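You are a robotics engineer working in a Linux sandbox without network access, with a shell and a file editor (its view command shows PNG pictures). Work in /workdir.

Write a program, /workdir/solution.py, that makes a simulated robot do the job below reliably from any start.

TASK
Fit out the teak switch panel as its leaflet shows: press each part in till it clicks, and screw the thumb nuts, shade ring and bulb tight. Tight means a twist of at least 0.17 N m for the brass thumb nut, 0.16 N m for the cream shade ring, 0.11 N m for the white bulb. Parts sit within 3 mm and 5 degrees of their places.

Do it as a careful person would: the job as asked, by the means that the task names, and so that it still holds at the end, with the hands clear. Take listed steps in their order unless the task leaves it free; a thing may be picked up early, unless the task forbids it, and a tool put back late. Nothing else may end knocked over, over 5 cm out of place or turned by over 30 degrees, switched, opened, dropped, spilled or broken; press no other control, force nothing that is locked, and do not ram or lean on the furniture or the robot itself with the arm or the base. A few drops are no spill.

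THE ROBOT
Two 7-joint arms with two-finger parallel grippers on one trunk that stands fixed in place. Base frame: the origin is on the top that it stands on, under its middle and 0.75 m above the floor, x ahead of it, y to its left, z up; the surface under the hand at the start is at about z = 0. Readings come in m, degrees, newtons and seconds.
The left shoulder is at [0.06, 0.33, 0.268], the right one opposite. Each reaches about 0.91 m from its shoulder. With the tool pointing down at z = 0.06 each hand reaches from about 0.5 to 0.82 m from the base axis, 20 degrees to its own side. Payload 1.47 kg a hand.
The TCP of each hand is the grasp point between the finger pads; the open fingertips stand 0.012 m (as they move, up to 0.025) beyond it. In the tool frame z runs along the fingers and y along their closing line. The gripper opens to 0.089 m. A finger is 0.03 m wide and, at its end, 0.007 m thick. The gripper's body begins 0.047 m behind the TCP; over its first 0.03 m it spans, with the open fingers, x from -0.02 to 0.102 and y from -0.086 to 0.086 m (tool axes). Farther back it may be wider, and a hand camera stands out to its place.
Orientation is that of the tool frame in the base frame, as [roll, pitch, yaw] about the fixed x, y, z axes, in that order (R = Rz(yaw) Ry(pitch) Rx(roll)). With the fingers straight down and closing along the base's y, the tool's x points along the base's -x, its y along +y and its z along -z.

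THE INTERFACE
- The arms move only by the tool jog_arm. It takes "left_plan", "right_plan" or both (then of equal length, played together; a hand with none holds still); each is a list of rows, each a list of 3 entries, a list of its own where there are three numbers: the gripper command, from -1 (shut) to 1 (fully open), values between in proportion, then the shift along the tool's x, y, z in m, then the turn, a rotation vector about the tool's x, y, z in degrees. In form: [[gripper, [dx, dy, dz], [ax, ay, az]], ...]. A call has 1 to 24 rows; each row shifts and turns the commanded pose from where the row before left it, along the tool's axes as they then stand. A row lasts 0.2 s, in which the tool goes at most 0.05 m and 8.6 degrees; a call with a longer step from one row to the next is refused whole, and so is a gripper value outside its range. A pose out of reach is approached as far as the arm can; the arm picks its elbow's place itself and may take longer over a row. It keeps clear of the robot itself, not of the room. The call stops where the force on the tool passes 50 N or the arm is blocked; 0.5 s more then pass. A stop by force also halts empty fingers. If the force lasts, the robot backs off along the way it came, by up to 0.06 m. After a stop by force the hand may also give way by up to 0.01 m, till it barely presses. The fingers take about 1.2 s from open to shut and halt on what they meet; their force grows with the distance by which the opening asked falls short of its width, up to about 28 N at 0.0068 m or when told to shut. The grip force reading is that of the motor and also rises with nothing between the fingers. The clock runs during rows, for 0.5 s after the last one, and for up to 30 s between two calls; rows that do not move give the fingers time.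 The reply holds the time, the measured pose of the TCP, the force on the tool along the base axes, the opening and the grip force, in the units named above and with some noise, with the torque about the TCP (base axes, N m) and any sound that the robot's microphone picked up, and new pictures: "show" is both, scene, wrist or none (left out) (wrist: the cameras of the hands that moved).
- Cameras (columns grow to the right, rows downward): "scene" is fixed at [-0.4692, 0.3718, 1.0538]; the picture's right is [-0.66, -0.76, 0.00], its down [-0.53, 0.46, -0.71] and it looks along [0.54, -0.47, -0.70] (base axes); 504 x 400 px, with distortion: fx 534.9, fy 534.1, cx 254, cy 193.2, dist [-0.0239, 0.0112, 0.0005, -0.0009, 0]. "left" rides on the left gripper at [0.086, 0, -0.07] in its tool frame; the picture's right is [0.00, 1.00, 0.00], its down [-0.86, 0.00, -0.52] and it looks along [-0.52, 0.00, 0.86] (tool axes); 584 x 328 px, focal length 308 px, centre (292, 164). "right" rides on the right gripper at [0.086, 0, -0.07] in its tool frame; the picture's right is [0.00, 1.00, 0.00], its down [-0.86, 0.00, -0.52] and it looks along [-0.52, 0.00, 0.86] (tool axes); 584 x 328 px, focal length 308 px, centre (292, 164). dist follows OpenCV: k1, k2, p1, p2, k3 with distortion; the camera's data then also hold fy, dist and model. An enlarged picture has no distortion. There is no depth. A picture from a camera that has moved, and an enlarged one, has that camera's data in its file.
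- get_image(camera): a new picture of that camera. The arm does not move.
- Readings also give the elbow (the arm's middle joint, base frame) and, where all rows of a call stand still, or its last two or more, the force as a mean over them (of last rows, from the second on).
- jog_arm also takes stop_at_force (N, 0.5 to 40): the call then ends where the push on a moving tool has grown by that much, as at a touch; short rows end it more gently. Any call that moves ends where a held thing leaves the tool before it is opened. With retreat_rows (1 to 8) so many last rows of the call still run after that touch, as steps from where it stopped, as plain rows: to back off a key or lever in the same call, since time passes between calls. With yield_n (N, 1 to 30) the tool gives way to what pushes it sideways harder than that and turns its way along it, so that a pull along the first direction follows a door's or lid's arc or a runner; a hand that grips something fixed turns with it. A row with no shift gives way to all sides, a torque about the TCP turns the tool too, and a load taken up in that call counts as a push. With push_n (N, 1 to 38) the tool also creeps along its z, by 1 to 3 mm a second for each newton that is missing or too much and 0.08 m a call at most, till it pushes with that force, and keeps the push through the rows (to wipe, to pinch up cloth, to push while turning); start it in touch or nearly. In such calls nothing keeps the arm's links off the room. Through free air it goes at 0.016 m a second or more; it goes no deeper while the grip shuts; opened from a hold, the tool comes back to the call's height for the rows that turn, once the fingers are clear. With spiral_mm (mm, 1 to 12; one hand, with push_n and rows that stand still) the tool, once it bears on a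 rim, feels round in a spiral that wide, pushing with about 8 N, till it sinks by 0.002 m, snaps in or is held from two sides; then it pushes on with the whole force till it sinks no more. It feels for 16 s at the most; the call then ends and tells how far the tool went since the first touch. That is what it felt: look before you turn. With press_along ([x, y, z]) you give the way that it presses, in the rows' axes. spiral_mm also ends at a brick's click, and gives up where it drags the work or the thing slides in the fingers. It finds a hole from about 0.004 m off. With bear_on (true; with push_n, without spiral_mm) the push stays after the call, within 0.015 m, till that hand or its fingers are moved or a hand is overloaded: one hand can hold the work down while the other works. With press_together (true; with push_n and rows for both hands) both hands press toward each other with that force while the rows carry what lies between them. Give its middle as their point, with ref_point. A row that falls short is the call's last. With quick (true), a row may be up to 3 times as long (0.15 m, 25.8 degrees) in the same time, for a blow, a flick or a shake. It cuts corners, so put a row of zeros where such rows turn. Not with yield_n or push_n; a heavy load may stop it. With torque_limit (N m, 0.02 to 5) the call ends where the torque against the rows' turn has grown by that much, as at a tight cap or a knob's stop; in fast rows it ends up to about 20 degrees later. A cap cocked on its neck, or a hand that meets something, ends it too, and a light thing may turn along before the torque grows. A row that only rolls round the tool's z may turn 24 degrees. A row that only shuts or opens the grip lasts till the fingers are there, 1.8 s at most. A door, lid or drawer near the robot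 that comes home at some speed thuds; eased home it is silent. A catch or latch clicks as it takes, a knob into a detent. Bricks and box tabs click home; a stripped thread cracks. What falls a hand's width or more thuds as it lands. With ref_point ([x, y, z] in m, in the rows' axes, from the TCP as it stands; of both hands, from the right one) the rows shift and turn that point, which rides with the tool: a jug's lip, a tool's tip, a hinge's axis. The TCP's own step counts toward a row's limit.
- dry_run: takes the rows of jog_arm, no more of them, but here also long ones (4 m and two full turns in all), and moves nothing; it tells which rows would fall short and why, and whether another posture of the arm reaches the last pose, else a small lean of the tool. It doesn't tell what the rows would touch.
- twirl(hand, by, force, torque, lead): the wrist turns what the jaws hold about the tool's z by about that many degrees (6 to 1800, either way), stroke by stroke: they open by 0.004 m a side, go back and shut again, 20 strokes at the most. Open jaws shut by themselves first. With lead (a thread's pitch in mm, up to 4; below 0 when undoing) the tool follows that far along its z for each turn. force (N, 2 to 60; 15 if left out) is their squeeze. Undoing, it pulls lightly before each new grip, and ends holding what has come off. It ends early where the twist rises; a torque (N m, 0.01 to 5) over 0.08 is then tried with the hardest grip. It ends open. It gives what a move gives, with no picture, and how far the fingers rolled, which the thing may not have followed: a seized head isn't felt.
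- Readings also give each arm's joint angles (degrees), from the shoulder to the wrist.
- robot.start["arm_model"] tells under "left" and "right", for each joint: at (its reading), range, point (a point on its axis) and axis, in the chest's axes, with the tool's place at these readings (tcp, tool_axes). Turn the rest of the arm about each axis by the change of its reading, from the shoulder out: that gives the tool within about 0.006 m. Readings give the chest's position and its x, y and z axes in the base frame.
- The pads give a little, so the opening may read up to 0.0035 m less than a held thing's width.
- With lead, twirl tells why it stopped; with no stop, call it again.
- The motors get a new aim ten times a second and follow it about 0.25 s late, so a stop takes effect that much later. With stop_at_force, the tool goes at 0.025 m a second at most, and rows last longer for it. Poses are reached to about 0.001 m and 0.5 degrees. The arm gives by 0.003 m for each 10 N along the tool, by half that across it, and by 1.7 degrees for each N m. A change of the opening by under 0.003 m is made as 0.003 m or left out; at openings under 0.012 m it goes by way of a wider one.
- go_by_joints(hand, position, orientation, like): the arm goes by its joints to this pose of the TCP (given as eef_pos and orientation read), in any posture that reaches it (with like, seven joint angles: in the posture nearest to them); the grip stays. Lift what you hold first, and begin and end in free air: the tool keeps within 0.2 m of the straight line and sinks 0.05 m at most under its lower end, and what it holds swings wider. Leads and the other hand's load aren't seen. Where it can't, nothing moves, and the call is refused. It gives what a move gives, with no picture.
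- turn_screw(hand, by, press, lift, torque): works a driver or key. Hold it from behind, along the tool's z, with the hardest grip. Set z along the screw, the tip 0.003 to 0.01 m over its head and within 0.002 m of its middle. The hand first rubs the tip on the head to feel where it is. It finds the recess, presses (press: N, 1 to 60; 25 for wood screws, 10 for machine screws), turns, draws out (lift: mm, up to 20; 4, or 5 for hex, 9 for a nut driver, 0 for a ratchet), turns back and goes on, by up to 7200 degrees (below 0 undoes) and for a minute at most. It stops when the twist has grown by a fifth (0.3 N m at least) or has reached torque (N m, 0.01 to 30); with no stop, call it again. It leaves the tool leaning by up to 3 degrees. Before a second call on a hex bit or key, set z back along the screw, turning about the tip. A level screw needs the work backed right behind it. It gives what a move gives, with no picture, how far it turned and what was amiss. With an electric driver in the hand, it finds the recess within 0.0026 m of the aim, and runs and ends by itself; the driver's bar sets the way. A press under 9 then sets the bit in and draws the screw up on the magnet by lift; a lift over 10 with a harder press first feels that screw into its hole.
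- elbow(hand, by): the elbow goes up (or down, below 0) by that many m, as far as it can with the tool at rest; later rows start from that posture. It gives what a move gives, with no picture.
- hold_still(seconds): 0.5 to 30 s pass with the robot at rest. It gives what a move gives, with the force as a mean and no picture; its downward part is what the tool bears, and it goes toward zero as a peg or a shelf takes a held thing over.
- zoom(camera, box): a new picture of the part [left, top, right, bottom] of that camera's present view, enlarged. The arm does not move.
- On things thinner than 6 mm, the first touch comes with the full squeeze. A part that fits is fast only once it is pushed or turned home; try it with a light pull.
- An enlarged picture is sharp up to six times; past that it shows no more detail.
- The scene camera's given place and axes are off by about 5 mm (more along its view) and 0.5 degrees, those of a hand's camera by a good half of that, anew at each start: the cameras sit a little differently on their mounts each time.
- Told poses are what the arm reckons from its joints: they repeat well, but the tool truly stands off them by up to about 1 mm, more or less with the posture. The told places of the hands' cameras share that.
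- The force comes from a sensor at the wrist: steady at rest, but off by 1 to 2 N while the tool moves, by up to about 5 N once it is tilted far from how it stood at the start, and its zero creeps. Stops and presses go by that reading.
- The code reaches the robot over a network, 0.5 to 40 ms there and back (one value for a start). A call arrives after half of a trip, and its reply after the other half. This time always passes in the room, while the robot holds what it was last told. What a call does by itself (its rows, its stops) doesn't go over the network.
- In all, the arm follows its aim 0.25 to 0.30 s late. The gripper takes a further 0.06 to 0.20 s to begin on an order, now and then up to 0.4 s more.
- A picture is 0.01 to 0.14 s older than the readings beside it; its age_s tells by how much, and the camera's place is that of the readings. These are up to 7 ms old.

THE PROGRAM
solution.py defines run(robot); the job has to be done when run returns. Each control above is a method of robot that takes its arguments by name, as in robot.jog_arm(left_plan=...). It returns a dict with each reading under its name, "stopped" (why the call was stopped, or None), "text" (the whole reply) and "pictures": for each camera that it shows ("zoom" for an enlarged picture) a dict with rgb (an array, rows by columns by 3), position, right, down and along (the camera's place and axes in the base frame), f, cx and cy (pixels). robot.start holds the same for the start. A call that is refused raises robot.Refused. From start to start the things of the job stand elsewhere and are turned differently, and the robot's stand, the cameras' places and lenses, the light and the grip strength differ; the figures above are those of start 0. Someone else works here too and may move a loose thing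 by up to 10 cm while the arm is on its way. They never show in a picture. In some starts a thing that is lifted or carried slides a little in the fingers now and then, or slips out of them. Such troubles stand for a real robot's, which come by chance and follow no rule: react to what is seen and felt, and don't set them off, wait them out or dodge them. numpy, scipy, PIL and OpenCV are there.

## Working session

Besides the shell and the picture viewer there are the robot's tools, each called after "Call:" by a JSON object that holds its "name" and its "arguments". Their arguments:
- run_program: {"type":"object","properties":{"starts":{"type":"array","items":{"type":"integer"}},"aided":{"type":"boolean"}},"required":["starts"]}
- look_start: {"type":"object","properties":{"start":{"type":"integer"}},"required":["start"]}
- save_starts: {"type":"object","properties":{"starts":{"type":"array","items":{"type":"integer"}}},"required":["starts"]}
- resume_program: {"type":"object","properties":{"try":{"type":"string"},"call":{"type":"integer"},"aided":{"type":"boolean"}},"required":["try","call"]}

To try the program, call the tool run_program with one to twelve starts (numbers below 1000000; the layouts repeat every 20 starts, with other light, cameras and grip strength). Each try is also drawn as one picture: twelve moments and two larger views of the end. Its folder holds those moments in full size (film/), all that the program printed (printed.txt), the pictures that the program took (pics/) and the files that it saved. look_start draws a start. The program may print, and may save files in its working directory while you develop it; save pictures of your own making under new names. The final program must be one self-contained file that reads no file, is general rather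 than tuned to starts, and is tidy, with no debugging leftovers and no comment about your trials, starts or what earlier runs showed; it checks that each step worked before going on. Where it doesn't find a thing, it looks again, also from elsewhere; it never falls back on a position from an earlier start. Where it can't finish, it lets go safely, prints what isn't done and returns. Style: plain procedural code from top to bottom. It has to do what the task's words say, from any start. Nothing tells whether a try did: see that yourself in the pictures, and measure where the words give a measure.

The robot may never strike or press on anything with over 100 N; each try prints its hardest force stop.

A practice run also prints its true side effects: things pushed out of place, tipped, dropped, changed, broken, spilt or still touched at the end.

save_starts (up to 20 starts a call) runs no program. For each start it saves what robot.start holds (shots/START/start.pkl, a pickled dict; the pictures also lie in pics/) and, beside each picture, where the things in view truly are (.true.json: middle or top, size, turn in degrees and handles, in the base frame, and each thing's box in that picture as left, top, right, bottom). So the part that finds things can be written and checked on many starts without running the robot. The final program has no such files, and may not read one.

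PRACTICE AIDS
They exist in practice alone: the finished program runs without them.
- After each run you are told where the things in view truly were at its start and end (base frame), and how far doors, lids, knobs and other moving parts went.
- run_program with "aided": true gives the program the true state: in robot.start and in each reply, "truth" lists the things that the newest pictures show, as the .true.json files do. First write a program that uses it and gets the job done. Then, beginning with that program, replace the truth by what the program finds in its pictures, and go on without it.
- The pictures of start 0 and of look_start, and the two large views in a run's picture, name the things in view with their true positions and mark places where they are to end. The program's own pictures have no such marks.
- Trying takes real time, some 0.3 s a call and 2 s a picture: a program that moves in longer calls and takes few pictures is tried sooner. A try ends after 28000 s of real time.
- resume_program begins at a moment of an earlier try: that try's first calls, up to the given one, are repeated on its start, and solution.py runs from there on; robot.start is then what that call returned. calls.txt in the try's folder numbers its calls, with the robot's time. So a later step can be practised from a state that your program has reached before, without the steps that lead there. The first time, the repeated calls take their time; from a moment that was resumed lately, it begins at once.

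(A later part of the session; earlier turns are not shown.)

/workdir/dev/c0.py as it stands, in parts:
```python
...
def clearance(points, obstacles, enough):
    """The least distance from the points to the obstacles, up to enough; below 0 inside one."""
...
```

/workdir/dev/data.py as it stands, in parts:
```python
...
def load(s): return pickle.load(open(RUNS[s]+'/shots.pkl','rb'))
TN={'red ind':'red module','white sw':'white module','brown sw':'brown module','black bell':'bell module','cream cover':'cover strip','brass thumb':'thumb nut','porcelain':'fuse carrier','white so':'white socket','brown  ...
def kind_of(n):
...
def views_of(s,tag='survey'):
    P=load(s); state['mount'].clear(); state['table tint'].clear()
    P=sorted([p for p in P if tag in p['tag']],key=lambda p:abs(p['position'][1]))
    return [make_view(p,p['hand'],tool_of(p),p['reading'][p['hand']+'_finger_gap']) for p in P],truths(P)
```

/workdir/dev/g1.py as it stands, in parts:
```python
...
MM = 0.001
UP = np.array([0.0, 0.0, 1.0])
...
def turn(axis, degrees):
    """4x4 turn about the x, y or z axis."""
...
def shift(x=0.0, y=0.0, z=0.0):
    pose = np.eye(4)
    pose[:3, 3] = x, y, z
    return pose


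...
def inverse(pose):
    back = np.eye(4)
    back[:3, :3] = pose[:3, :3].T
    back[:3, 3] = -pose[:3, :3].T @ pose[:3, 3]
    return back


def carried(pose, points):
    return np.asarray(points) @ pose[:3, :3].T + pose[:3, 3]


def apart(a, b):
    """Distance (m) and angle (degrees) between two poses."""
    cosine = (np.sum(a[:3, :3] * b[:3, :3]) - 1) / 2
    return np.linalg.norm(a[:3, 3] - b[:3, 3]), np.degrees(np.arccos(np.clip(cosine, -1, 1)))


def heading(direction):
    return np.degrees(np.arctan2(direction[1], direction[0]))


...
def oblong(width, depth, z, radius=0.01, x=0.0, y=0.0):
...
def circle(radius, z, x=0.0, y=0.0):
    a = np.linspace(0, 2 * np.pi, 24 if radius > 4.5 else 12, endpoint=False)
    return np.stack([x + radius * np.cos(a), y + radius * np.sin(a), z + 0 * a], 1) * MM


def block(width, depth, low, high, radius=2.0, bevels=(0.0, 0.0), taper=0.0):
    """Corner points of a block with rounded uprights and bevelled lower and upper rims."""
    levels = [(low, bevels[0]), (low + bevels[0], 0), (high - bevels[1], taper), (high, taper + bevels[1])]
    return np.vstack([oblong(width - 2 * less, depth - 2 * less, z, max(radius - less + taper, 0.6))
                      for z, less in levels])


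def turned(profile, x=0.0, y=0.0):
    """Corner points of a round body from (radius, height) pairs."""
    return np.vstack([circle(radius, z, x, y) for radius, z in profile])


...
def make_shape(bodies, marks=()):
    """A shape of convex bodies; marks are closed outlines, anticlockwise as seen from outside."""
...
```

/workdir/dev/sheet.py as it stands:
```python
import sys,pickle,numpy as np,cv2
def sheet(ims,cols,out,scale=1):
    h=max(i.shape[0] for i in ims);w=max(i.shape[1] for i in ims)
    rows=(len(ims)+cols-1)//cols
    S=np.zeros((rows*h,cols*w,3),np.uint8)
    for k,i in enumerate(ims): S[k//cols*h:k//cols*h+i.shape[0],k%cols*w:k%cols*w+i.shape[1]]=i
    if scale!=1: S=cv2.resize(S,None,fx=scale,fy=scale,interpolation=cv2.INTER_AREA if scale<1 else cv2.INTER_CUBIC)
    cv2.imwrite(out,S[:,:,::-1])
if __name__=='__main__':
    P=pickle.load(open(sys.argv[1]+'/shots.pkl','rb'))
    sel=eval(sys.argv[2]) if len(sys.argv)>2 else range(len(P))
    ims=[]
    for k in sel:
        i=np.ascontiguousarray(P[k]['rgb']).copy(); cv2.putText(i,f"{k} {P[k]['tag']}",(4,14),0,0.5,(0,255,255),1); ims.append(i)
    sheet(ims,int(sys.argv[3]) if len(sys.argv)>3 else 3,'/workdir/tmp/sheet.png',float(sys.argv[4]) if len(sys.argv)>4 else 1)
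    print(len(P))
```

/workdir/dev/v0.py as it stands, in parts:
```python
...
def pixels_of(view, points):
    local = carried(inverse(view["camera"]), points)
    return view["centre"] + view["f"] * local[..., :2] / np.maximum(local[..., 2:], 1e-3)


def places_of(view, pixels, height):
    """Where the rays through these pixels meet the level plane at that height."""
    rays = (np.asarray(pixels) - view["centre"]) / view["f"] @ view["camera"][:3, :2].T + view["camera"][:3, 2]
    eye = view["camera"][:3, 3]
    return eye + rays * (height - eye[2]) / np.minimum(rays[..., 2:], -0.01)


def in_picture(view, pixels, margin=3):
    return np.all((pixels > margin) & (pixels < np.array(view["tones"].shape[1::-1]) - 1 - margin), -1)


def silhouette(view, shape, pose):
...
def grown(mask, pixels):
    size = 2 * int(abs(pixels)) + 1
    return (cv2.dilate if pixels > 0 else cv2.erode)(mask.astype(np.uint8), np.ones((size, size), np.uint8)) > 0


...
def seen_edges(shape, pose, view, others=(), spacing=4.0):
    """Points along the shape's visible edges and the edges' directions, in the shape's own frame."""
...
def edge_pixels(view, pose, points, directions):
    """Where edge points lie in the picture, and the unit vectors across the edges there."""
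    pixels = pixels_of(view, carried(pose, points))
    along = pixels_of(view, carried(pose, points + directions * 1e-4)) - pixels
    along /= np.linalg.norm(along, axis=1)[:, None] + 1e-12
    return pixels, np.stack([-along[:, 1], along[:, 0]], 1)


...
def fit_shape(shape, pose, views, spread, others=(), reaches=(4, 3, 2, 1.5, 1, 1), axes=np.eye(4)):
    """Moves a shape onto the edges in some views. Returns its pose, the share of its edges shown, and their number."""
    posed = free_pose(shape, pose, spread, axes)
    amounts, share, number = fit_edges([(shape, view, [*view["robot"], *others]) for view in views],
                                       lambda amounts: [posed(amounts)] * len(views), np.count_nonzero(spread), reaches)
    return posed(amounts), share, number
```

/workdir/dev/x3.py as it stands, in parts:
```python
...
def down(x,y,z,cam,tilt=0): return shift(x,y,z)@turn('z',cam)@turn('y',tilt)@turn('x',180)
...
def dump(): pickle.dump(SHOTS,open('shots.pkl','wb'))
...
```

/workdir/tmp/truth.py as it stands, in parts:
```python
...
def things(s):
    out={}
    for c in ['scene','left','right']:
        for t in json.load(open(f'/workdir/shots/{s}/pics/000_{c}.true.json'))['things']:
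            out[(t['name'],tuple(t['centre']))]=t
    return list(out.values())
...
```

View /workdir/tmp/sheet.png

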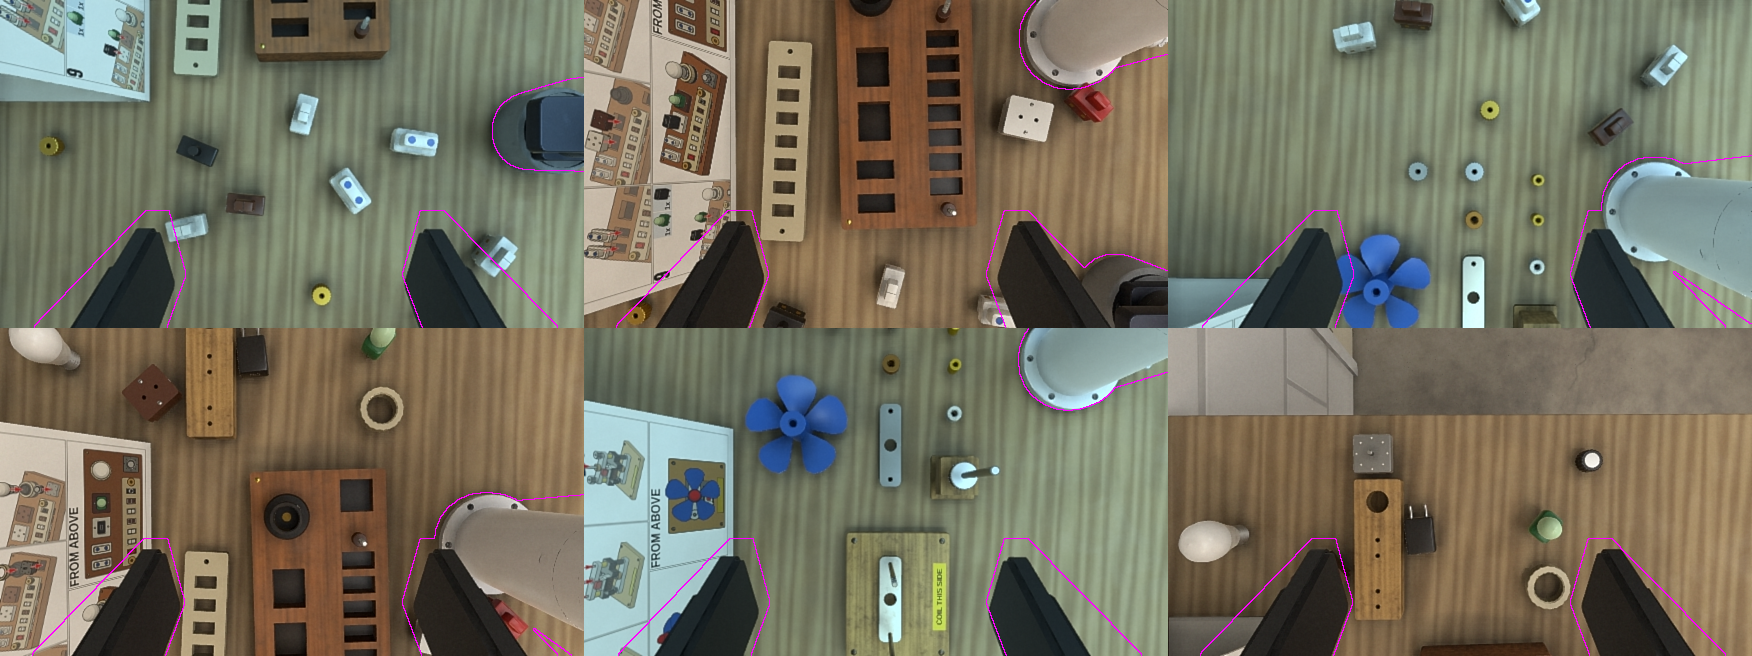

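```bash
cd /workdir/dev; cat > p0.py <<'E'
from k1 import *

# ---------------------------------------------------------------- the parts (mm, z up from the foot)


def side_marks(width, places, breadth, low, high):
    """Outlines of the brass contacts on both long sides of a leg."""
    outlines = []
    for y in places:
        outline = np.array([[width / 2, y + dy * breadth / 2, z]
                            for dy, z in ((-1, low), (1, low), (1, high), (-1, high))]) * MM
        outlines += [outline, outline * [-1, -1, 1]]
    return outlines


def dome(radius, middle, height, angles):
    return [(radius * np.cos(a), middle + height * np.sin(a)) for a in np.radians(angles)]


def pins(radius, length):
    return [turned([(radius - 0.6, 0), (radius, 1), (radius, length)], x) for x in (-9.5, 9.5)]


def module_shape(top):
    return make_shape([block(20.2, 38.2, 0, 18, 1.5, (2, 0)), block(24, 46, 18, 30.2, 1.7, (1, 1)), top],
                      side_marks(20.2, (-10.1, 10.1), 5.4, 7.5, 12.3))


BOARD_TOP = 33
SLOTS = [-117 + 29 * number for number in range(7)]
STUDS = (-143, 83)
NEAR_ROW, FAR_ROW = -45, 38
BOARD = make_shape(
    [block(330, 160, 0, BOARD_TOP, 4), turned([(27, BOARD_TOP), (27, 40.7), (23.5, 44.2)], 112, FAR_ROW),
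     turned([(18, 44.2), (18, 66.5), (17, 67.5)], 112, FAR_ROW)]
    + [turned([(radius, low), (radius, high)], x, NEAR_ROW)
       for x in STUDS for radius, low, high in ((8, BOARD_TOP, 45.5), (2.8, 45.5, 68))],
    [oblong(21, 39, BOARD_TOP, x=x, y=NEAR_ROW) for x in SLOTS] + [oblong(39, 39, BOARD_TOP, x=134, y=NEAR_ROW)]
    + [oblong(47, 39, BOARD_TOP, x=x, y=FAR_ROW) for x in (-38, 26)]
    + [oblong(23, 45, BOARD_TOP, x=x, y=FAR_ROW) for x in (-135, -95)] + [circle(14.3, 67.5, 112, FAR_ROW)])
RACK = make_shape([block(170, 56, 0, 22, 3)],
                  [circle(13.7, 22, 58)] + [circle(3, 22, x + side) for x in (2, -60) for side in (-9.5, 9.5)])

# The least and the most by which a colour is lighter, warmer and greener than the table.
COLOURS = {"table": ((-0.8, -0.09, -0.03), (0.27, 0.09, 0.03)), "teak": ((-0.9, 0.15, -0.12), (0.2, 0.6, -0.02)),
           "oak": ((-0.6, 0.1, 0.0), (0.4, 0.6, 0.12)), "cream": ((0.12, -0.24, -0.02), (0.8, -0.05, 0.05)),
           "white": ((-0.2, -2, -0.25), (2, -0.2, 0.03)), "grey": ((-0.7, -0.6, -0.09), (0.45, -0.2, 0.02)),
           "black": ((-4, -0.7, -0.11), (0.0, -0.16, 0.02)), "plain": ((-4, -0.7, -0.11), (2, -0.16, 0.02)),
           "brown": ((-2, -0.25, -0.22), (0.1, 0.55, -0.075)), "red": ((-2, 0, -1), (0.5, 2, -0.22)),
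           "brass": ((-1.5, 0.15, 0.1), (1, 2, 0.6)), "green": ((-2, -0.9, 0.07), (1, -0.05, 1)),
           "blue": ((-1, -3, -0.5), (1, -0.62, 0.3))}

# A grip is (bearing, width, middle and half breadth of the gripped faces, their lower and upper end, cost).
# "turns" is how many turns about z look alike (0: round), "entry" how far above its seat a part first touches,
# "solid" how much of its outline its colour fills, "thread" the pitch (mm), the twist to ask for and the squeeze.
SWITCH = {"shape": module_shape(block(13, 23.6, 30.2, 44, 2, (0, 1), 1.2)), "turns": 2, "entry": 17.5,
          "grips": [(0, 46, 0, 11, 18, 30, 0), (90, 24, 0, 22, 18, 30, 0),
                    (90, 12.6, 0, 10, 31, 44, 0.8), (0, 23, 0, 5, 31, 44, 1.5)]}
SOCKET = {"shape": make_shape([block(45.5, 37.6, 0, 17.7, 1.5, (1.5, 0)), block(52, 46, 17.7, 30, 3)],
                              [circle(2.75, 30, x) for x in (-9.5, 9.5)] + [circle(2.4, 30.2, 0, y) for y in (-17, 17)]),
          "turns": 2, "entry": 17.5, "grips": [(0, 46, 0, 23, 18, 30, 0), (90, 52, 0, 20, 18, 30, 0)]}
KINDS = {
    "board": {"shape": BOARD, "colour": "teak", "turns": 1, "solid": 0.6, "deck": BOARD_TOP},
    "rack": {"shape": RACK, "colour": "oak", "turns": 1, "solid": 0.5, "deck": 22},
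    "cover strip": {"shape": make_shape([block(250, 54, 0, 10, 4.4)],
                                        [oblong(16, 28, 10, x=29 * number) for number in range(-3, 4)]
                                        + [circle(3.1, 10, x) for x in (-113, 113)]),
                    "colour": "cream", "turns": 2, "solid": 0.6, "deck": 10, "entry": 23,
                    "grips": [(0, 54, x, 20, 0, 10, abs(x) / 25) for x in (0, -25, 25, -50, 50)]},
    "red module": dict(SWITCH, colour="red"),
    "white module": dict(SWITCH, colour="white"),
    "brown module": dict(SWITCH, colour="brown"),
    "bell module": {"shape": module_shape(turned([(6.3, 30.2), (6, 43), (5.2, 44)])), "colour": "black", "turns": 2,
                    "entry": 17.5,
                    "grips": SWITCH["grips"][:2] + [(90, 12.3, 0, 2, 31, 44, 2), (0, 12.3, 0, 2, 31, 44, 2)]},
    "thumb nut": {"shape": make_shape([turned([(7.9, 0), (7.9, 6.4)]), turned([(11.85, 6.4), (11.85, 18)])],
                                      [circle(3.15, 18), circle(3.15, 0)[::-1]]),
                  "colour": "brass", "turns": 0, "entry": 12, "thread": (1.0, 0.24, 15),
                  "grips": [(0, 23.7, 0, 2, 6.5, 18, 0)]},
    "fuse carrier": {"shape": make_shape([block(22.3, 44.3, 0, 18, 1.5, (1.5, 0)), block(28, 52, 18, 29.5, 3.2, (1.2, 1.8)),
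                                          block(15.8, 41.2, 29.5, 44.2, 4, (0, 1.5), 1)],
                                         side_marks(22.3, (-14, 14), 7, 4.5, 14)
                                         + [circle(4.6, 44.4, 0, y) for y in (-11, 11)]),
                     "colour": "white", "turns": 2, "entry": 17.5,
                     "grips": [(0, 52, 0, 11, 18, 29, 0), (90, 28, 0, 23, 18, 29, 0),
                               (90, 15.5, 0, 17, 30, 44, 0.6), (0, 41, 0, 5, 30, 44, 1)]},
    "white socket": dict(SOCKET, colour="white"),
    "brown socket": dict(SOCKET, colour="brown"),
    "shade ring": {"shape": make_shape([turned([(26.75, 0), (26.75, 16)])], [circle(18.9, 16), circle(18.9, 0)[::-1]]),
                   "colour": "cream", "turns": 0, "solid": 0.3, "entry": 23, "thread": (2.0, 0.24, 15),
                   "grips": [(0, 53.5, 0, 2, 1, 16, 0)]},
    "regulator": {"shape": make_shape([block(37.5, 37.5, 0, 18, 1.5, (1.5, 0)), block(46, 46, 18, 30, 3.4, (1, 1)),
                                       turned([(3, 30), (3, 41), (2, 42)])]),
                  "colour": "grey", "turns": 4, "entry": 17.5,
                  "grips": [(0, 46, 0, 20, 18, 30, 0), (90, 46, 0, 20, 18, 30, 0)]},
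    "bulb": {"shape": make_shape([turned([(11.1, 0), (12.6, 2), (12.6, 21.5)]),
                                  turned([(13.5, 21.5), (15.8, 32.8), (18.8, 41.8)]),
                                  turned([(18.8, 41.8)] + dome(22.9, 54.8, 23.2, [-18, 0, 20, 40, 60, 80]))]),
             "colour": "white", "turns": 0, "entry": 21, "thread": (3.0, 0.16, 12), "grips": [(0, 45.8, 0, 3, 46, 62, 0)]},
    "knob": {"shape": make_shape([turned([(13.7, 0), (13.7, 20)])], [circle(9, 20), circle(3.2, 0)[::-1]]),
             "colour": "plain", "turns": 0, "solid": 0.7, "entry": 11, "grips": [(0, 27.4, 0, 2, 2, 20, 0)]},
    "charger": {"shape": make_shape(pins(1.9, 16.5) + [block(36, 22, 16.5, 60, 4, (1.5, 1.5))]), "colour": "black",
                "turns": 2, "solid": 0.8, "entry": 16, "grips": [(90, 36, 0, 9, 19, 58, 0), (0, 22, 0, 15, 19, 58, 0)]},
    "night light": {"shape": make_shape(pins(2.3, 15.6) + [block(36, 26, 15.6, 35.4, 5.6, (1.5, 2)),
                                                           turned([(12.2, 35.4)] + dome(12.4, 50, 12, [0, 25, 50, 75]))]),
                    "colour": "green", "turns": 2, "solid": 0.8, "entry": 16,
                    "grips": [(90, 36, 0, 9, 17, 34, 0), (0, 26, 0, 14, 17, 34, 0)]},
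}

# The leaflet's steps: the parts of each, and where their feet sit on the board (x, y, z in mm).
ROW = ["red", "white", "white", "brown", "white", "brown", "bell"]
STEPS = [[(colour + " module", (x, NEAR_ROW, 15)) for colour, x in zip(ROW, SLOTS)],
         [("cover strip", (-30, NEAR_ROW, 46))],
         [("thumb nut", (x, NEAR_ROW, 56)) for x in STUDS],
         [("fuse carrier", (x, FAR_ROW, 15)) for x in (-135, -95)],
         [("white socket", (-38, FAR_ROW, 15.5)), ("brown socket", (26, FAR_ROW, 15.5))],
         [("shade ring", (112, FAR_ROW, 44.2)), ("regulator", (134, NEAR_ROW, 15))],
         [("bulb", (112, FAR_ROW, 46)), ("knob", (134, NEAR_ROW, 45.5))],
         [("charger", (-38, FAR_ROW, 29.5)), ("night light", (26, FAR_ROW, 29.5))]]


def rest_poses(name):
    """The ways a kind of thing can lie on a level face, upright first, each with the headings that tell it apart."""
    kind = KINDS[name]
    shape, turns = kind["shape"], kind["turns"]
    if "deck" in kind:
        return [(np.eye(4), np.arange(0, 360 / turns, 3))]
    planes = ConvexHull(shape["points"]).equations
    rests = []
    for way in [np.eye(4), turn("x", 90), turn("x", 180)] + [turn("y", 90)] * (turns in (1, 2)):
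        rate = planes[:, :3] @ -way[2, :3]
        face = planes[np.argmax(rate / -(planes[:, :3] @ shape["middle"] + planes[:, 3]))]
        pose = np.eye(4)
        pose[:3, :3] = Rotation.align_vectors([-UP], [way[:3, :3] @ face[:3]])[0].as_matrix() @ way[:3, :3]
        pose = shift(*-carried(pose, shape["middle"])[:2], -face[3]) @ pose
        level = abs(pose[2, 2]) > 0.99
        rests.append((pose, np.arange(0, (360 / turns if turns else 1) if level else 360, 15)))
    return rests


RESTS = {name: rest_poses(name) for name in KINDS}
E
cat > d0.py <<'E'
from v0 import *

# ---------------------------------------------------------------- finding things

PAD = 170


def coloured(view, colour):
    if colour not in view:
        view[colour] = (cv2.inRange(view["tints"], *COLOURS[colour]) > 0) & view["open"]
    return view[colour]


def edge_maps(view):
    """For eight directions, how clear an edge across it is at each pixel (0 to 100), with a blank rim."""
    if "edges" not in view:
        dx, dy = (cv2.Sobel(view["tones"], cv2.CV_32F, *order) / 8 for order in ((1, 0), (0, 1)))
        slopes = [np.sum((dx * np.cos(a) + dy * np.sin(a)) ** 2, 2) for a in np.arange(8) * np.pi / 8]
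        maps = [np.where(view["open"], slopes[k] / (slopes[k] + 2 * slopes[k - 4] + 36), 0.3) for k in range(8)]
        view["edges"] = np.stack([np.pad(100 * cv2.GaussianBlur(clear, (0, 0), 1), PAD, constant_values=30)
                                  for clear in maps]).astype(np.int16)
    return view["edges"]


def slide_shape(shape, pose, view, span):
    """Slides a shape by up to span pixels to where the picture's edges match best. Returns the match and the pose."""
    middle = carried(pose, shape["middle"])
    size = shape["radius"] * view["f"] / np.linalg.norm(middle - view["camera"][:3, 3])
    points, directions = seen_edges(shape, pose, view, spacing=max(3.0, size / 8))
    if len(points) < 8:
        return 0.0, pose
    pixels, across = edge_pixels(view, pose, points, directions)
    ways = np.round(np.arctan2(across[:, 1], across[:, 0]) / (np.pi / 8)).astype(int) % 8
    maps, stride = edge_maps(view), 1 + span // 40
    total = sum(maps[way, v - span:v + span + 1:stride, u - span:u + span + 1:stride]
                for way, (u, v) in zip(ways[:300], np.round(pixels).astype(int) + PAD))
    row, column = np.unravel_index(total.argmax(), total.shape)
    place = places_of(view, pixels_of(view, middle) + np.array([column, row]) * stride - span, middle[2])
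    return total.max() / len(ways[:300]) / 100, shift(*(place - middle)) @ pose


def middle_of(thing):
    return carried(thing["pose"], thing["shape"]["middle"])


def shows(view, thing, margin=0):
    pixel = pixels_of(view, middle_of(thing))
    return in_picture(view, pixel, margin) and view["open"][int(pixel[1]), int(pixel[0])]


def covers(views, things):
    """For each view, which pixels show these things."""
    return [grown(sum((silhouette(view, thing["shape"], thing["pose"]) for thing in things), 0 * view["open"]), 1)
            for view in views]


def likeness(thing, views, taken):
    """How well a thing's colour fills its outline in the views and stays within it (0 to 1)."""
    kind = KINDS[thing["kind"]]
    counts = np.zeros(5)
    for view, hidden in zip(views, taken):
        outline, free = silhouette(view, thing["shape"], thing["pose"]), view["open"] & ~hidden
        inner, rim = grown(outline, -1) & free, grown(outline, 5) & ~grown(outline, 1) & free
        own = coloured(view, kind["colour"])
        counts += [np.count_nonzero(mask) for mask in (inner, inner & own, rim, rim & own, inner & coloured(view, "blue"))]
    inner, filled, rim, spilt, blue = counts
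    dotted = thing["kind"] == "fuse carrier" and thing["pose"][2, 2] > 0.9
    dots = 1 if (blue > 0.015 * inner) == dotted else 0.6
    return min(1, filled / (inner + 1) / kind.get("solid", 0.9)) * (1 - spilt / (rim + 1)) * dots


def deck_under(place, things):
    """The height of what there is to stand on at this place."""
    heights = [0.0]
    for thing in things:
        if "deck" in KINDS.get(thing["kind"], {}):
            if np.all(np.abs(carried(inverse(thing["pose"]), place)[:2]) < thing["shape"]["high"][:2]):
                heights.append(thing["pose"][2, 3] + KINDS[thing["kind"]]["deck"] * MM)
    return max(heights)


def guesses_at(name, view, pixel, span, known):
    """The best matching poses of a kind of thing near a pixel, a few for each way it can lie."""
    shape = KINDS[name]["shape"]
    found = []
    for rest, headings in RESTS[name]:
        height = carried(rest, shape["middle"])[2]
        deck = 0 if "deck" in KINDS[name] else deck_under(places_of(view, pixel, height + 0.01), known)
        spot = shift(*places_of(view, pixel, height + deck)[:2], deck)
        slid = sorted((slide_shape(shape, spot @ turn("z", angle) @ rest, view, span) for angle in headings),
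                      key=lambda guess: -guess[0])
        found += slid[:2]
    best = max(match for match, _ in found)
    return [pose for match, pose in found if match > max(0.25, 0.8 * best)]


def rated(name, pose, views, taken, spread=(6, 6, 0, 0, 0, 8)):
    """A thing of this kind fitted to the views from this pose on, with how sure that is."""
    thing = {"kind": name, "shape": KINDS[name]["shape"], "pose": pose}
    seeing = [k for k, view in enumerate(views) if shows(view, thing, -1e9 * 0)]
    if not seeing:
        return dict(thing, sure=0.0)
    views, taken = [views[k] for k in seeing], [taken[k] for k in seeing]
    thing["pose"], share, _ = fit_shape(thing["shape"], pose, views, spread, reaches=(3, 2, 1.5, 1))
    thing["share"] = share  # DEV
    thing["sure"] = share * likeness(thing, views, taken) * (1 if pose[2, 2] > 0.9 else 0.92)
    return thing


def colour_peaks(view, name, hidden):
    """Pixels round which enough of a kind's colour lies, with the kind's radius there in pixels."""
    kind = KINDS[name]
    radius = kind["shape"]["radius"] * view["f"] / (view["camera"][2, 3] - 0.02) * -view["camera"][2, 2]
    mass = cv2.GaussianBlur((coloured(view, kind["colour"]) & ~hidden).astype(np.float32), (0, 0), 0.45 * radius)
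    peaks = []
    while mass.max() > 0.3 * kind.get("solid", 1) and len(peaks) < 12:
        row, column = np.unravel_index(mass.argmax(), mass.shape)
        peaks.append(np.array([column, row], float))
        cv2.circle(mass, (int(column), int(row)), int(1.2 * radius), 0, -1)
    return peaks, radius


def find_flat(name, views):
    """The board, the rack or the strip, from views that look straight down."""
    found = []
    for view in views:
        for pixel in colour_peaks(view, name, ~view["open"])[0][:2]:
            pixel = np.clip(pixel, view["centre"] - [150, 20], view["centre"] + [150, 20])
            for pose in guesses_at(name, view, pixel, 150, []):
                found.append(rated(name, pose, views, [~view["open"] for view in views]))
    return max(found, key=lambda thing: thing["sure"], default=None)


def find_parts(names, views, known, hidden):
    """All that looks like one of these kinds outside the hidden pixels, the surest first, none overlapping another."""
    found = []
    for view, mask in zip(views, hidden):
        for name in names:
            peaks, radius = colour_peaks(view, name, mask)
            for pixel in peaks:
                for pose in guesses_at(name, view, pixel, int(0.7 * radius) + 2, known):
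                    found.append(rated(name, pose, [view], [mask]))
    return found
E
cat > t5.py <<'E'
from data import *
from d0 import *
import time
for s in eval(sys.argv[1]):
    V,T=views_of(s); t0=time.time(); out=[]
    for name in ('board','rack','cover strip'):
        th=find_flat(name,V); tt=[t for t in T if t['kind']==name]
        m=middle_of(th); yaw=heading(th['pose'][:3,0])
        out.append(f"{name[:5]} {th['sure']:.2f} {th['share']:.2f} "+(f"d {np.round((m-tt[0]['centre'])[:2]*1000)} {(yaw-tt[0]['yaw']+90)%360-90:.0f}" if tt else f"{m[:2]} {yaw:.0f}"))
    print(s,round(time.time()-t0,1),*out,sep=' | ')
E
python3 -c "
from d0 import *
for k,r in RESTS.items(): print(k,[(round(np.degrees(np.arccos(p[2,2]))),round(carried(p,KINDS[k]['shape']['middle'])[2]*1000,1),len(h)) for p,h in r])
"; (python3 t5.py 'sorted(RUNS)[:10]' & python3 t5.py 'sorted(RUNS)[10:]'; wait)
```

```text
board [(0, np.float64(34.0), 120)]
rack [(0, np.float64(11.0), 120)]
cover strip [(0, np.float64(5.0), 60)]
red module [(0, np.float64(22.0), 12), (90, np.float64(23.0), 24), (180, np.float64(22.0), 12), (90, np.float64(12.0), 24)]
white module [(0, np.float64(22.0), 12), (90, np.float64(23.0), 24), (180, np.float64(22.0), 12), (90, np.float64(12.0), 24)]
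brown module [(0, np.float64(22.0), 12), (90, np.float64(23.0), 24), (180, np.float64(22.0), 12), (90, np.float64(12.0), 24)]
bell module [(0, np.float64(22.0), 12), (90, np.float64(23.0), 24), (180, np.float64(22.0), 12), (90, np.float64(12.0), 24)]
thumb nut [(0, np.float64(9.0), 1), (90, np.float64(11.7), 24), (180, np.float64(9.0), 1)]
fuse carrier [(0, np.float64(22.1), 12), (90, np.float64(26.0), 24), (180, np.float64(22.1), 12), (90, np.float64(14.0), 24)]
white socket [(0, np.float64(15.0), 12), (75, np.float64(21.6), 24), (180, np.float64(15.0), 12), (79, np.float64(25.0), 24)]
brown socket [(0, np.float64(15.0), 12), (75, np.float64(21.6), 24), (180, np.float64(15.0), 12), (79, np.float64(25.0), 24)]
shade ring [(0, np.float64(8.0), 1), (90, np.float64(26.5), 24), (180, np.float64(8.0), 1)]
regulator [(0, np.float64(21.0), 6), (90, np.float64(23.0), 24), (180, np.float64(21.0), 6)]
bulb [(0, np.float64(38.8), 1), (79, np.float64(19.5), 24), (180, np.float64(38.8), 1)]
knob [(0, np.float64(10.0), 1), (90, np.float64(13.6), 24), (180, np.float64(10.0), 1)]
charger [(0, np.float64(30.0), 12), (90, np.float64(11.0), 24), (180, np.float64(30.0), 12), (90, np.float64(18.0), 24)]
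night light [(0, np.float64(30.8), 12), (90, np.float64(13.0), 24), (180, np.float64(30.8), 12), (90, np.float64(18.0), 24)]
0 | 6.8 | board 0.88 0.88 d [1. 3.] 0 | rack 0.75 0.82 [ 0.412 -0.647] -90 | cover 0.90 0.90 d [2. 3.] 180
1 | 5.0 | board 0.63 0.70 d [-2.  4.] 0 | rack 0.60 0.68 [ 0.412 -0.346] -89 | cover 0.87 0.87 d [0. 4.] 180
2 | 6.8 | board 0.77 0.77 d [-3. -2.] -0 | rack 0.72 0.79 [ 0.406 -0.552] -90 | cover 0.60 0.71 d [-4. -2.] 180
3 | 6.8 | board 0.84 0.84 d [-1.  2.] 0 | rack 0.71 0.82 [ 0.409 -0.748] -90 | cover 0.91 0.91 d [-1.  2.] 180
4 | 4.8 | board 0.63 0.63 d [3. 1.] 0 | rack 0.71 0.77 [ 0.414 -0.347] -90 | cover 0.69 0.69 d [1. 2.] 181
5 | 7.0 | board 0.81 0.81 d [4. 2.] 0 | rack 0.71 0.79 [ 0.414 -0.649] -90 | cover 0.88 0.88 d [5. 2.] 180
6 | 7.3 | board 0.79 0.79 d [ 2. -4.] -0 | rack 0.70 0.76 [ 0.412 -0.554] -90 | cover 0.90 0.90 d [ 2. -4.] 180
7 | 6.7 | board 0.71 0.72 d [-3. -2.] 0 | rack 0.59 0.68 [ 0.408 -0.552] -90 | cover 0.82 0.82 d [-1. -2.] 180
8 | 5.0 | board 0.49 0.58 d [-2. -2.] -1 | rack 0.62 0.71 [ 0.408 -0.405] -90 | cover 0.56 0.61 d [-1. -2.] 180
9 | 6.9 | board 0.70 0.73 d [ 4. -2.] 1 | rack 0.59 0.71 [ 0.416 -0.853] -89 | cover 0.81 0.81 d [ 6. -1.] 180
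10 | 5.8 | board 0.82 0.82 d [ 1. -2.] -0 | rack 0.70 0.79 [ 0.413 -0.552] -90 | cover 0.84 0.84 d [ 3. -1.] 180
11 | 5.2 | board 0.71 0.73 d [ 1. -0.] -0 | rack 0.60 0.68 [ 0.414 -0.651] -90 | cover 0.84 0.84 d [ 1. -1.] -0
12 | 6.6 | board 0.52 0.60 d [-1. -4.] -0 | rack 0.64 0.70 [ 0.41  -0.454] -90 | cover 0.59 0.63 d [-0. -4.] 179
13 | 6.5 | board 0.68 0.70 d [-0.  0.] 0 | rack 0.51 0.63 [ 0.411 -0.547] -90 | cover 0.79 0.79 d [ 2. -0.] 180
14 | 5.6 | board 0.68 0.68 d [ 3. -3.] -0 | rack 0.87 0.89 [ 0.412 -0.452] -90 | cover 0.83 0.83 d [ 2. -2.] 180
15 | 6.6 | board 0.83 0.83 d [-0. -2.] -0 | rack 0.71 0.77 [ 0.41  -0.651] -90 | cover 0.88 0.88 d [-0. -2.] 180
16 | 6.0 | board 0.79 0.80 d [-1.  1.] 0 | rack 0.68 0.75 [ 0.411 -0.55 ] -90 | cover 0.88 0.88 d [0. 1.] 180
17 | 6.6 | board 0.81 0.81 d [ 3. -3.] 1 | rack 0.65 0.73 [ 0.413 -0.651] -90 | cover 0.83 0.84 d [ 4. -2.] 180
18 | 5.9 | board 0.80 0.80 d [ 0. -2.] 0 | rack 0.71 0.79 [ 0.411 -0.553] -90 | cover 0.84 0.84 d [ 1. -2.] 0
19 | 6.9 | board 0.72 0.72 d [5. 1.] 0 | rack 0.75 0.81 [ 0.413 -0.649] -90 | cover 0.85 0.85 d [3. 1.] 181
24 | 5.6 | board 0.42 0.49 d [ 1. -4.] -1 | rack 0.74 0.81 [ 0.407 -0.351] -90 | cover 0.44 0.55 d [ 6. -5.] 180
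```

```bash
cd /workdir/dev; python3 - <<'E'
s=open('d0.py').read()
i=s.index('def rated(')
s=s[:i]+'''def rated(name, pose, views, taken):
    """A thing of this kind fitted to the views from this pose on, with how sure that is."""
    thing = {"kind": name, "shape": KINDS[name]["shape"], "pose": pose}
    thing["pose"], share, _ = fit_shape(thing["shape"], pose, views, (6, 6, 0, 0, 0, 8), reaches=(3, 2, 1.5, 1))
    thing["share"] = share  # DEV
    thing["sure"] = share * likeness(thing, views, taken) * (1 if pose[2, 2] > 0.9 else 0.92)
    return thing


def colour_peaks(view, name, hidden):
    """Pixels round which enough of a kind's colour lies, with the kind's radius there in pixels."""
    kind = KINDS[name]
    radius = kind["shape"]["radius"] * view["f"] / (view["camera"][2, 3] - 0.02) * -view["camera"][2, 2]
    mass = cv2.GaussianBlur((coloured(view, kind["colour"]) & ~hidden).astype(np.float32), (0, 0), 0.45 * radius)
    peaks = []
    while mass.max() > 0.3 * kind.get("solid", 1) and len(peaks) < 12:
        row, column = np.unravel_index(mass.argmax(), mass.shape)
        peaks.append(np.array([column, row], float))
        cv2.circle(mass, (int(column), int(row)), int(1.2 * radius), 0, -1)
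    return peaks, radius


def find_flat(name, views):
    """The board, the rack or the strip, from views that look straight down; None if it isn't there."""
    found = []
    for view in views:
        own = [other for other in views if other["hand"] == view["hand"]]
        for pixel in colour_peaks(view, name, ~view["open"])[0][:2]:
            pixel = np.clip(pixel, view["centre"] - [150, 20], view["centre"] + [150, 20])
            for pose in guesses_at(name, view, pixel, 150, []):
                found.append(rated(name, pose, own, [~other["open"] for other in own]))
    best = max(found, key=lambda thing: thing["sure"], default=None)
    return best if best and best["sure"] > 0.35 else None


def overlap(one, other):
    """Whether two things would stand in each other."""
    return any(clearance(carried(a["pose"], (a["shape"]["points"] + a["shape"]["middle"]) / 2), [(b["shape"], b["pose"])], 0.01) < 0
               for a, b in ((one, other), (other, one)))


def find_parts(names, views, known, hidden):
    """All that looks like one of these kinds outside the hidden pixels, the surest first, none in another."""
    found = []
    for view, mask in zip(views, hidden):
        for name in names:
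            peaks, radius = colour_peaks(view, name, mask)
            for pixel in peaks:
                for pose in guesses_at(name, view, pixel, int(0.7 * radius) + 2, known):
                    found.append(rated(name, pose, [view], [mask]))
    kept = []
    for thing in sorted(found, key=lambda thing: -thing["sure"]):
        rival = [other for other in kept if np.linalg.norm(middle_of(thing) - middle_of(other)) < 0.06 and overlap(thing, other)]  # DEV
        if rival and thing["sure"] > 0.1 and (rival[0]["kind"] != thing["kind"] or abs(rival[0]["pose"][2, 2] - thing["pose"][2, 2]) > 0.3):  # DEV
            rival[0].setdefault("rival", thing)  # DEV
        if thing["sure"] > 0.2 and not rival:
            kept.append(thing)
    return kept


# ---------------------------------------------------------------- a map of the table

CELL = 0.003
CELLS = np.stack([*np.meshgrid(np.arange(-0.03, 0.72, CELL), np.arange(-1.1, 0.8, CELL), indexing="ij")], -1)
CELLS = np.dstack([CELLS, 0 * CELLS[..., 0]])


def from_above(view, mask):
    """A mask of a view, laid on the cells of the table's plane."""
    return cv2.remap(mask.astype(np.uint8), pixels_of(view, CELLS).astype(np.float32), None, cv2.INTER_NEAREST) > 0


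def patches(mask, least):
    """The cell places of each connected patch of at least that area (m2)."""
    count, labels = cv2.connectedComponents(mask.astype(np.uint8))
    return [CELLS[labels == k] for k in np.flatnonzero(np.bincount(labels.ravel()) * CELL ** 2 > least) if k > 0]


def clutter(points):
    return {"kind": "clutter", "shape": make_shape([points]), "pose": np.eye(4)}


def find_stands(views):
    """The leaflets on their sloping stands: wide white sheets that rise from the far side of the table."""
    white = np.any([from_above(view, coloured(view, "white")) for view in views], 0)
    bare = np.any([from_above(view, coloured(view, "table")) for view in views], 0)
    stands = []
    for places in patches(grown(grown(white & ~bare & (CELLS[..., 0] > 0.35), 2), -2), 0.01):
        rows, counts = np.unique(places[:, 0], return_counts=True)
        front = rows[np.argmax(counts > 0.5 * np.percentile(counts, 70))] - CELL
        foot = places[np.abs(places[:, 0] - front - 0.01) < 0.008, 1]
        low, high = foot.min(), foot.max()
        ahead = (np.abs(CELLS[..., 0] - front + 0.06) < 0.05) & (CELLS[..., 1] > low) & (CELLS[..., 1] < high)
        if high - low > 0.08 and bare[ahead].mean() > 0.15:
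            stands.append(clutter(np.array([[front + x, y, z] for y in (low, high)
                                            for x, z in ((0, 0), (0, 0.01), (0.145, 0.26), (0.25, 0))])))
    return stands
'''
open('d0.py','w').write(s)
E
cat > t6.py <<'E'
from data import *
from d0 import *
import time,collections
for s in eval(sys.argv[1]):
    V,T=views_of(s); t0=time.time()
    f=f'/workdir/tmp/flat{s}.pkl'
    if not os.path.exists(f): pickle.dump([find_flat(n,V) for n in ('board','rack','cover strip')],open(f,'wb'))
    K=pickle.load(open(f,'rb')); t0=time.time()
    S=find_stands(V)
    bare=np.any([from_above(view, coloured(view, "table")) for view in V], 0)
    hid=covers(V,S+K[:1])
    F=find_parts([n for n in KINDS if 'deck' not in KINDS[n]],V,K,hid)
    pickle.dump((K,S,F),open(f'/workdir/tmp/found{s}.pkl','wb'))
    print('==',s,round(time.time()-t0,1),'stands',[(x['shape']['low'][:2].round(3).tolist(),x['shape']['high'][1].round(3)) for x in S])
    need=collections.Counter(n for st in STEPS for n,_ in st); need['cover strip']=0; lo=[]
    for th in F:
        m=middle_of(th); tt=min(T,key=lambda t:np.linalg.norm(m-t['centre'])); d=np.linalg.norm(m-tt['centre'])
        need[th['kind']]-=1; r=th.get('rival'); tilt=np.degrees(np.arccos(th['pose'][2,2]))
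        bad=d<0.02 and (tt['kind']!=th['kind'] or abs(tilt-tt['tilt'])>25 or d>0.008 or (KINDS[th['kind']]['turns'] and tilt<5 and abs((heading(th['pose'][:3,0])-tt['yaw']+45)%90-45)>6))
        if need[th['kind']]>=0: lo.append(th['sure'])
        if bad or need[th['kind']]<0 and th['sure']>0.33 or (need[th['kind']]>=0 and (th['sure']<0.45 or r and r['sure']>0.88*th['sure'] and (r['kind']!=th['kind'] or KINDS[r['kind']]['turns']) or (d>0.02 and tilt>5))):
            print('  ','BAD' if bad else 'extra' if need[th['kind']]<0 else 'weak',th['kind'],m,f"tilt {tilt:.0f} sure {th['sure']:.2f} sh {th['share']:.2f}",r and f"rival {r['kind']} {r['pose'][2,2]:.0f} {r['sure']:.2f}",d<0.02 and (tt['kind'],tt['tilt'],round(d*1000)))
    if +need: print('   MISSING',+need)
E
(python3 t6.py 'sorted(RUNS)[:10]' > /tmp/o1 & python3 t6.py 'sorted(RUNS)[10:]' > /tmp/o2; wait); cat /tmp/o1 /tmp/o2 | sed 's/np.float64//g'
```

```text
Still running in the background as job /tmp/bash_jobs.1000/324cf22d57ad (pid 3363).
```

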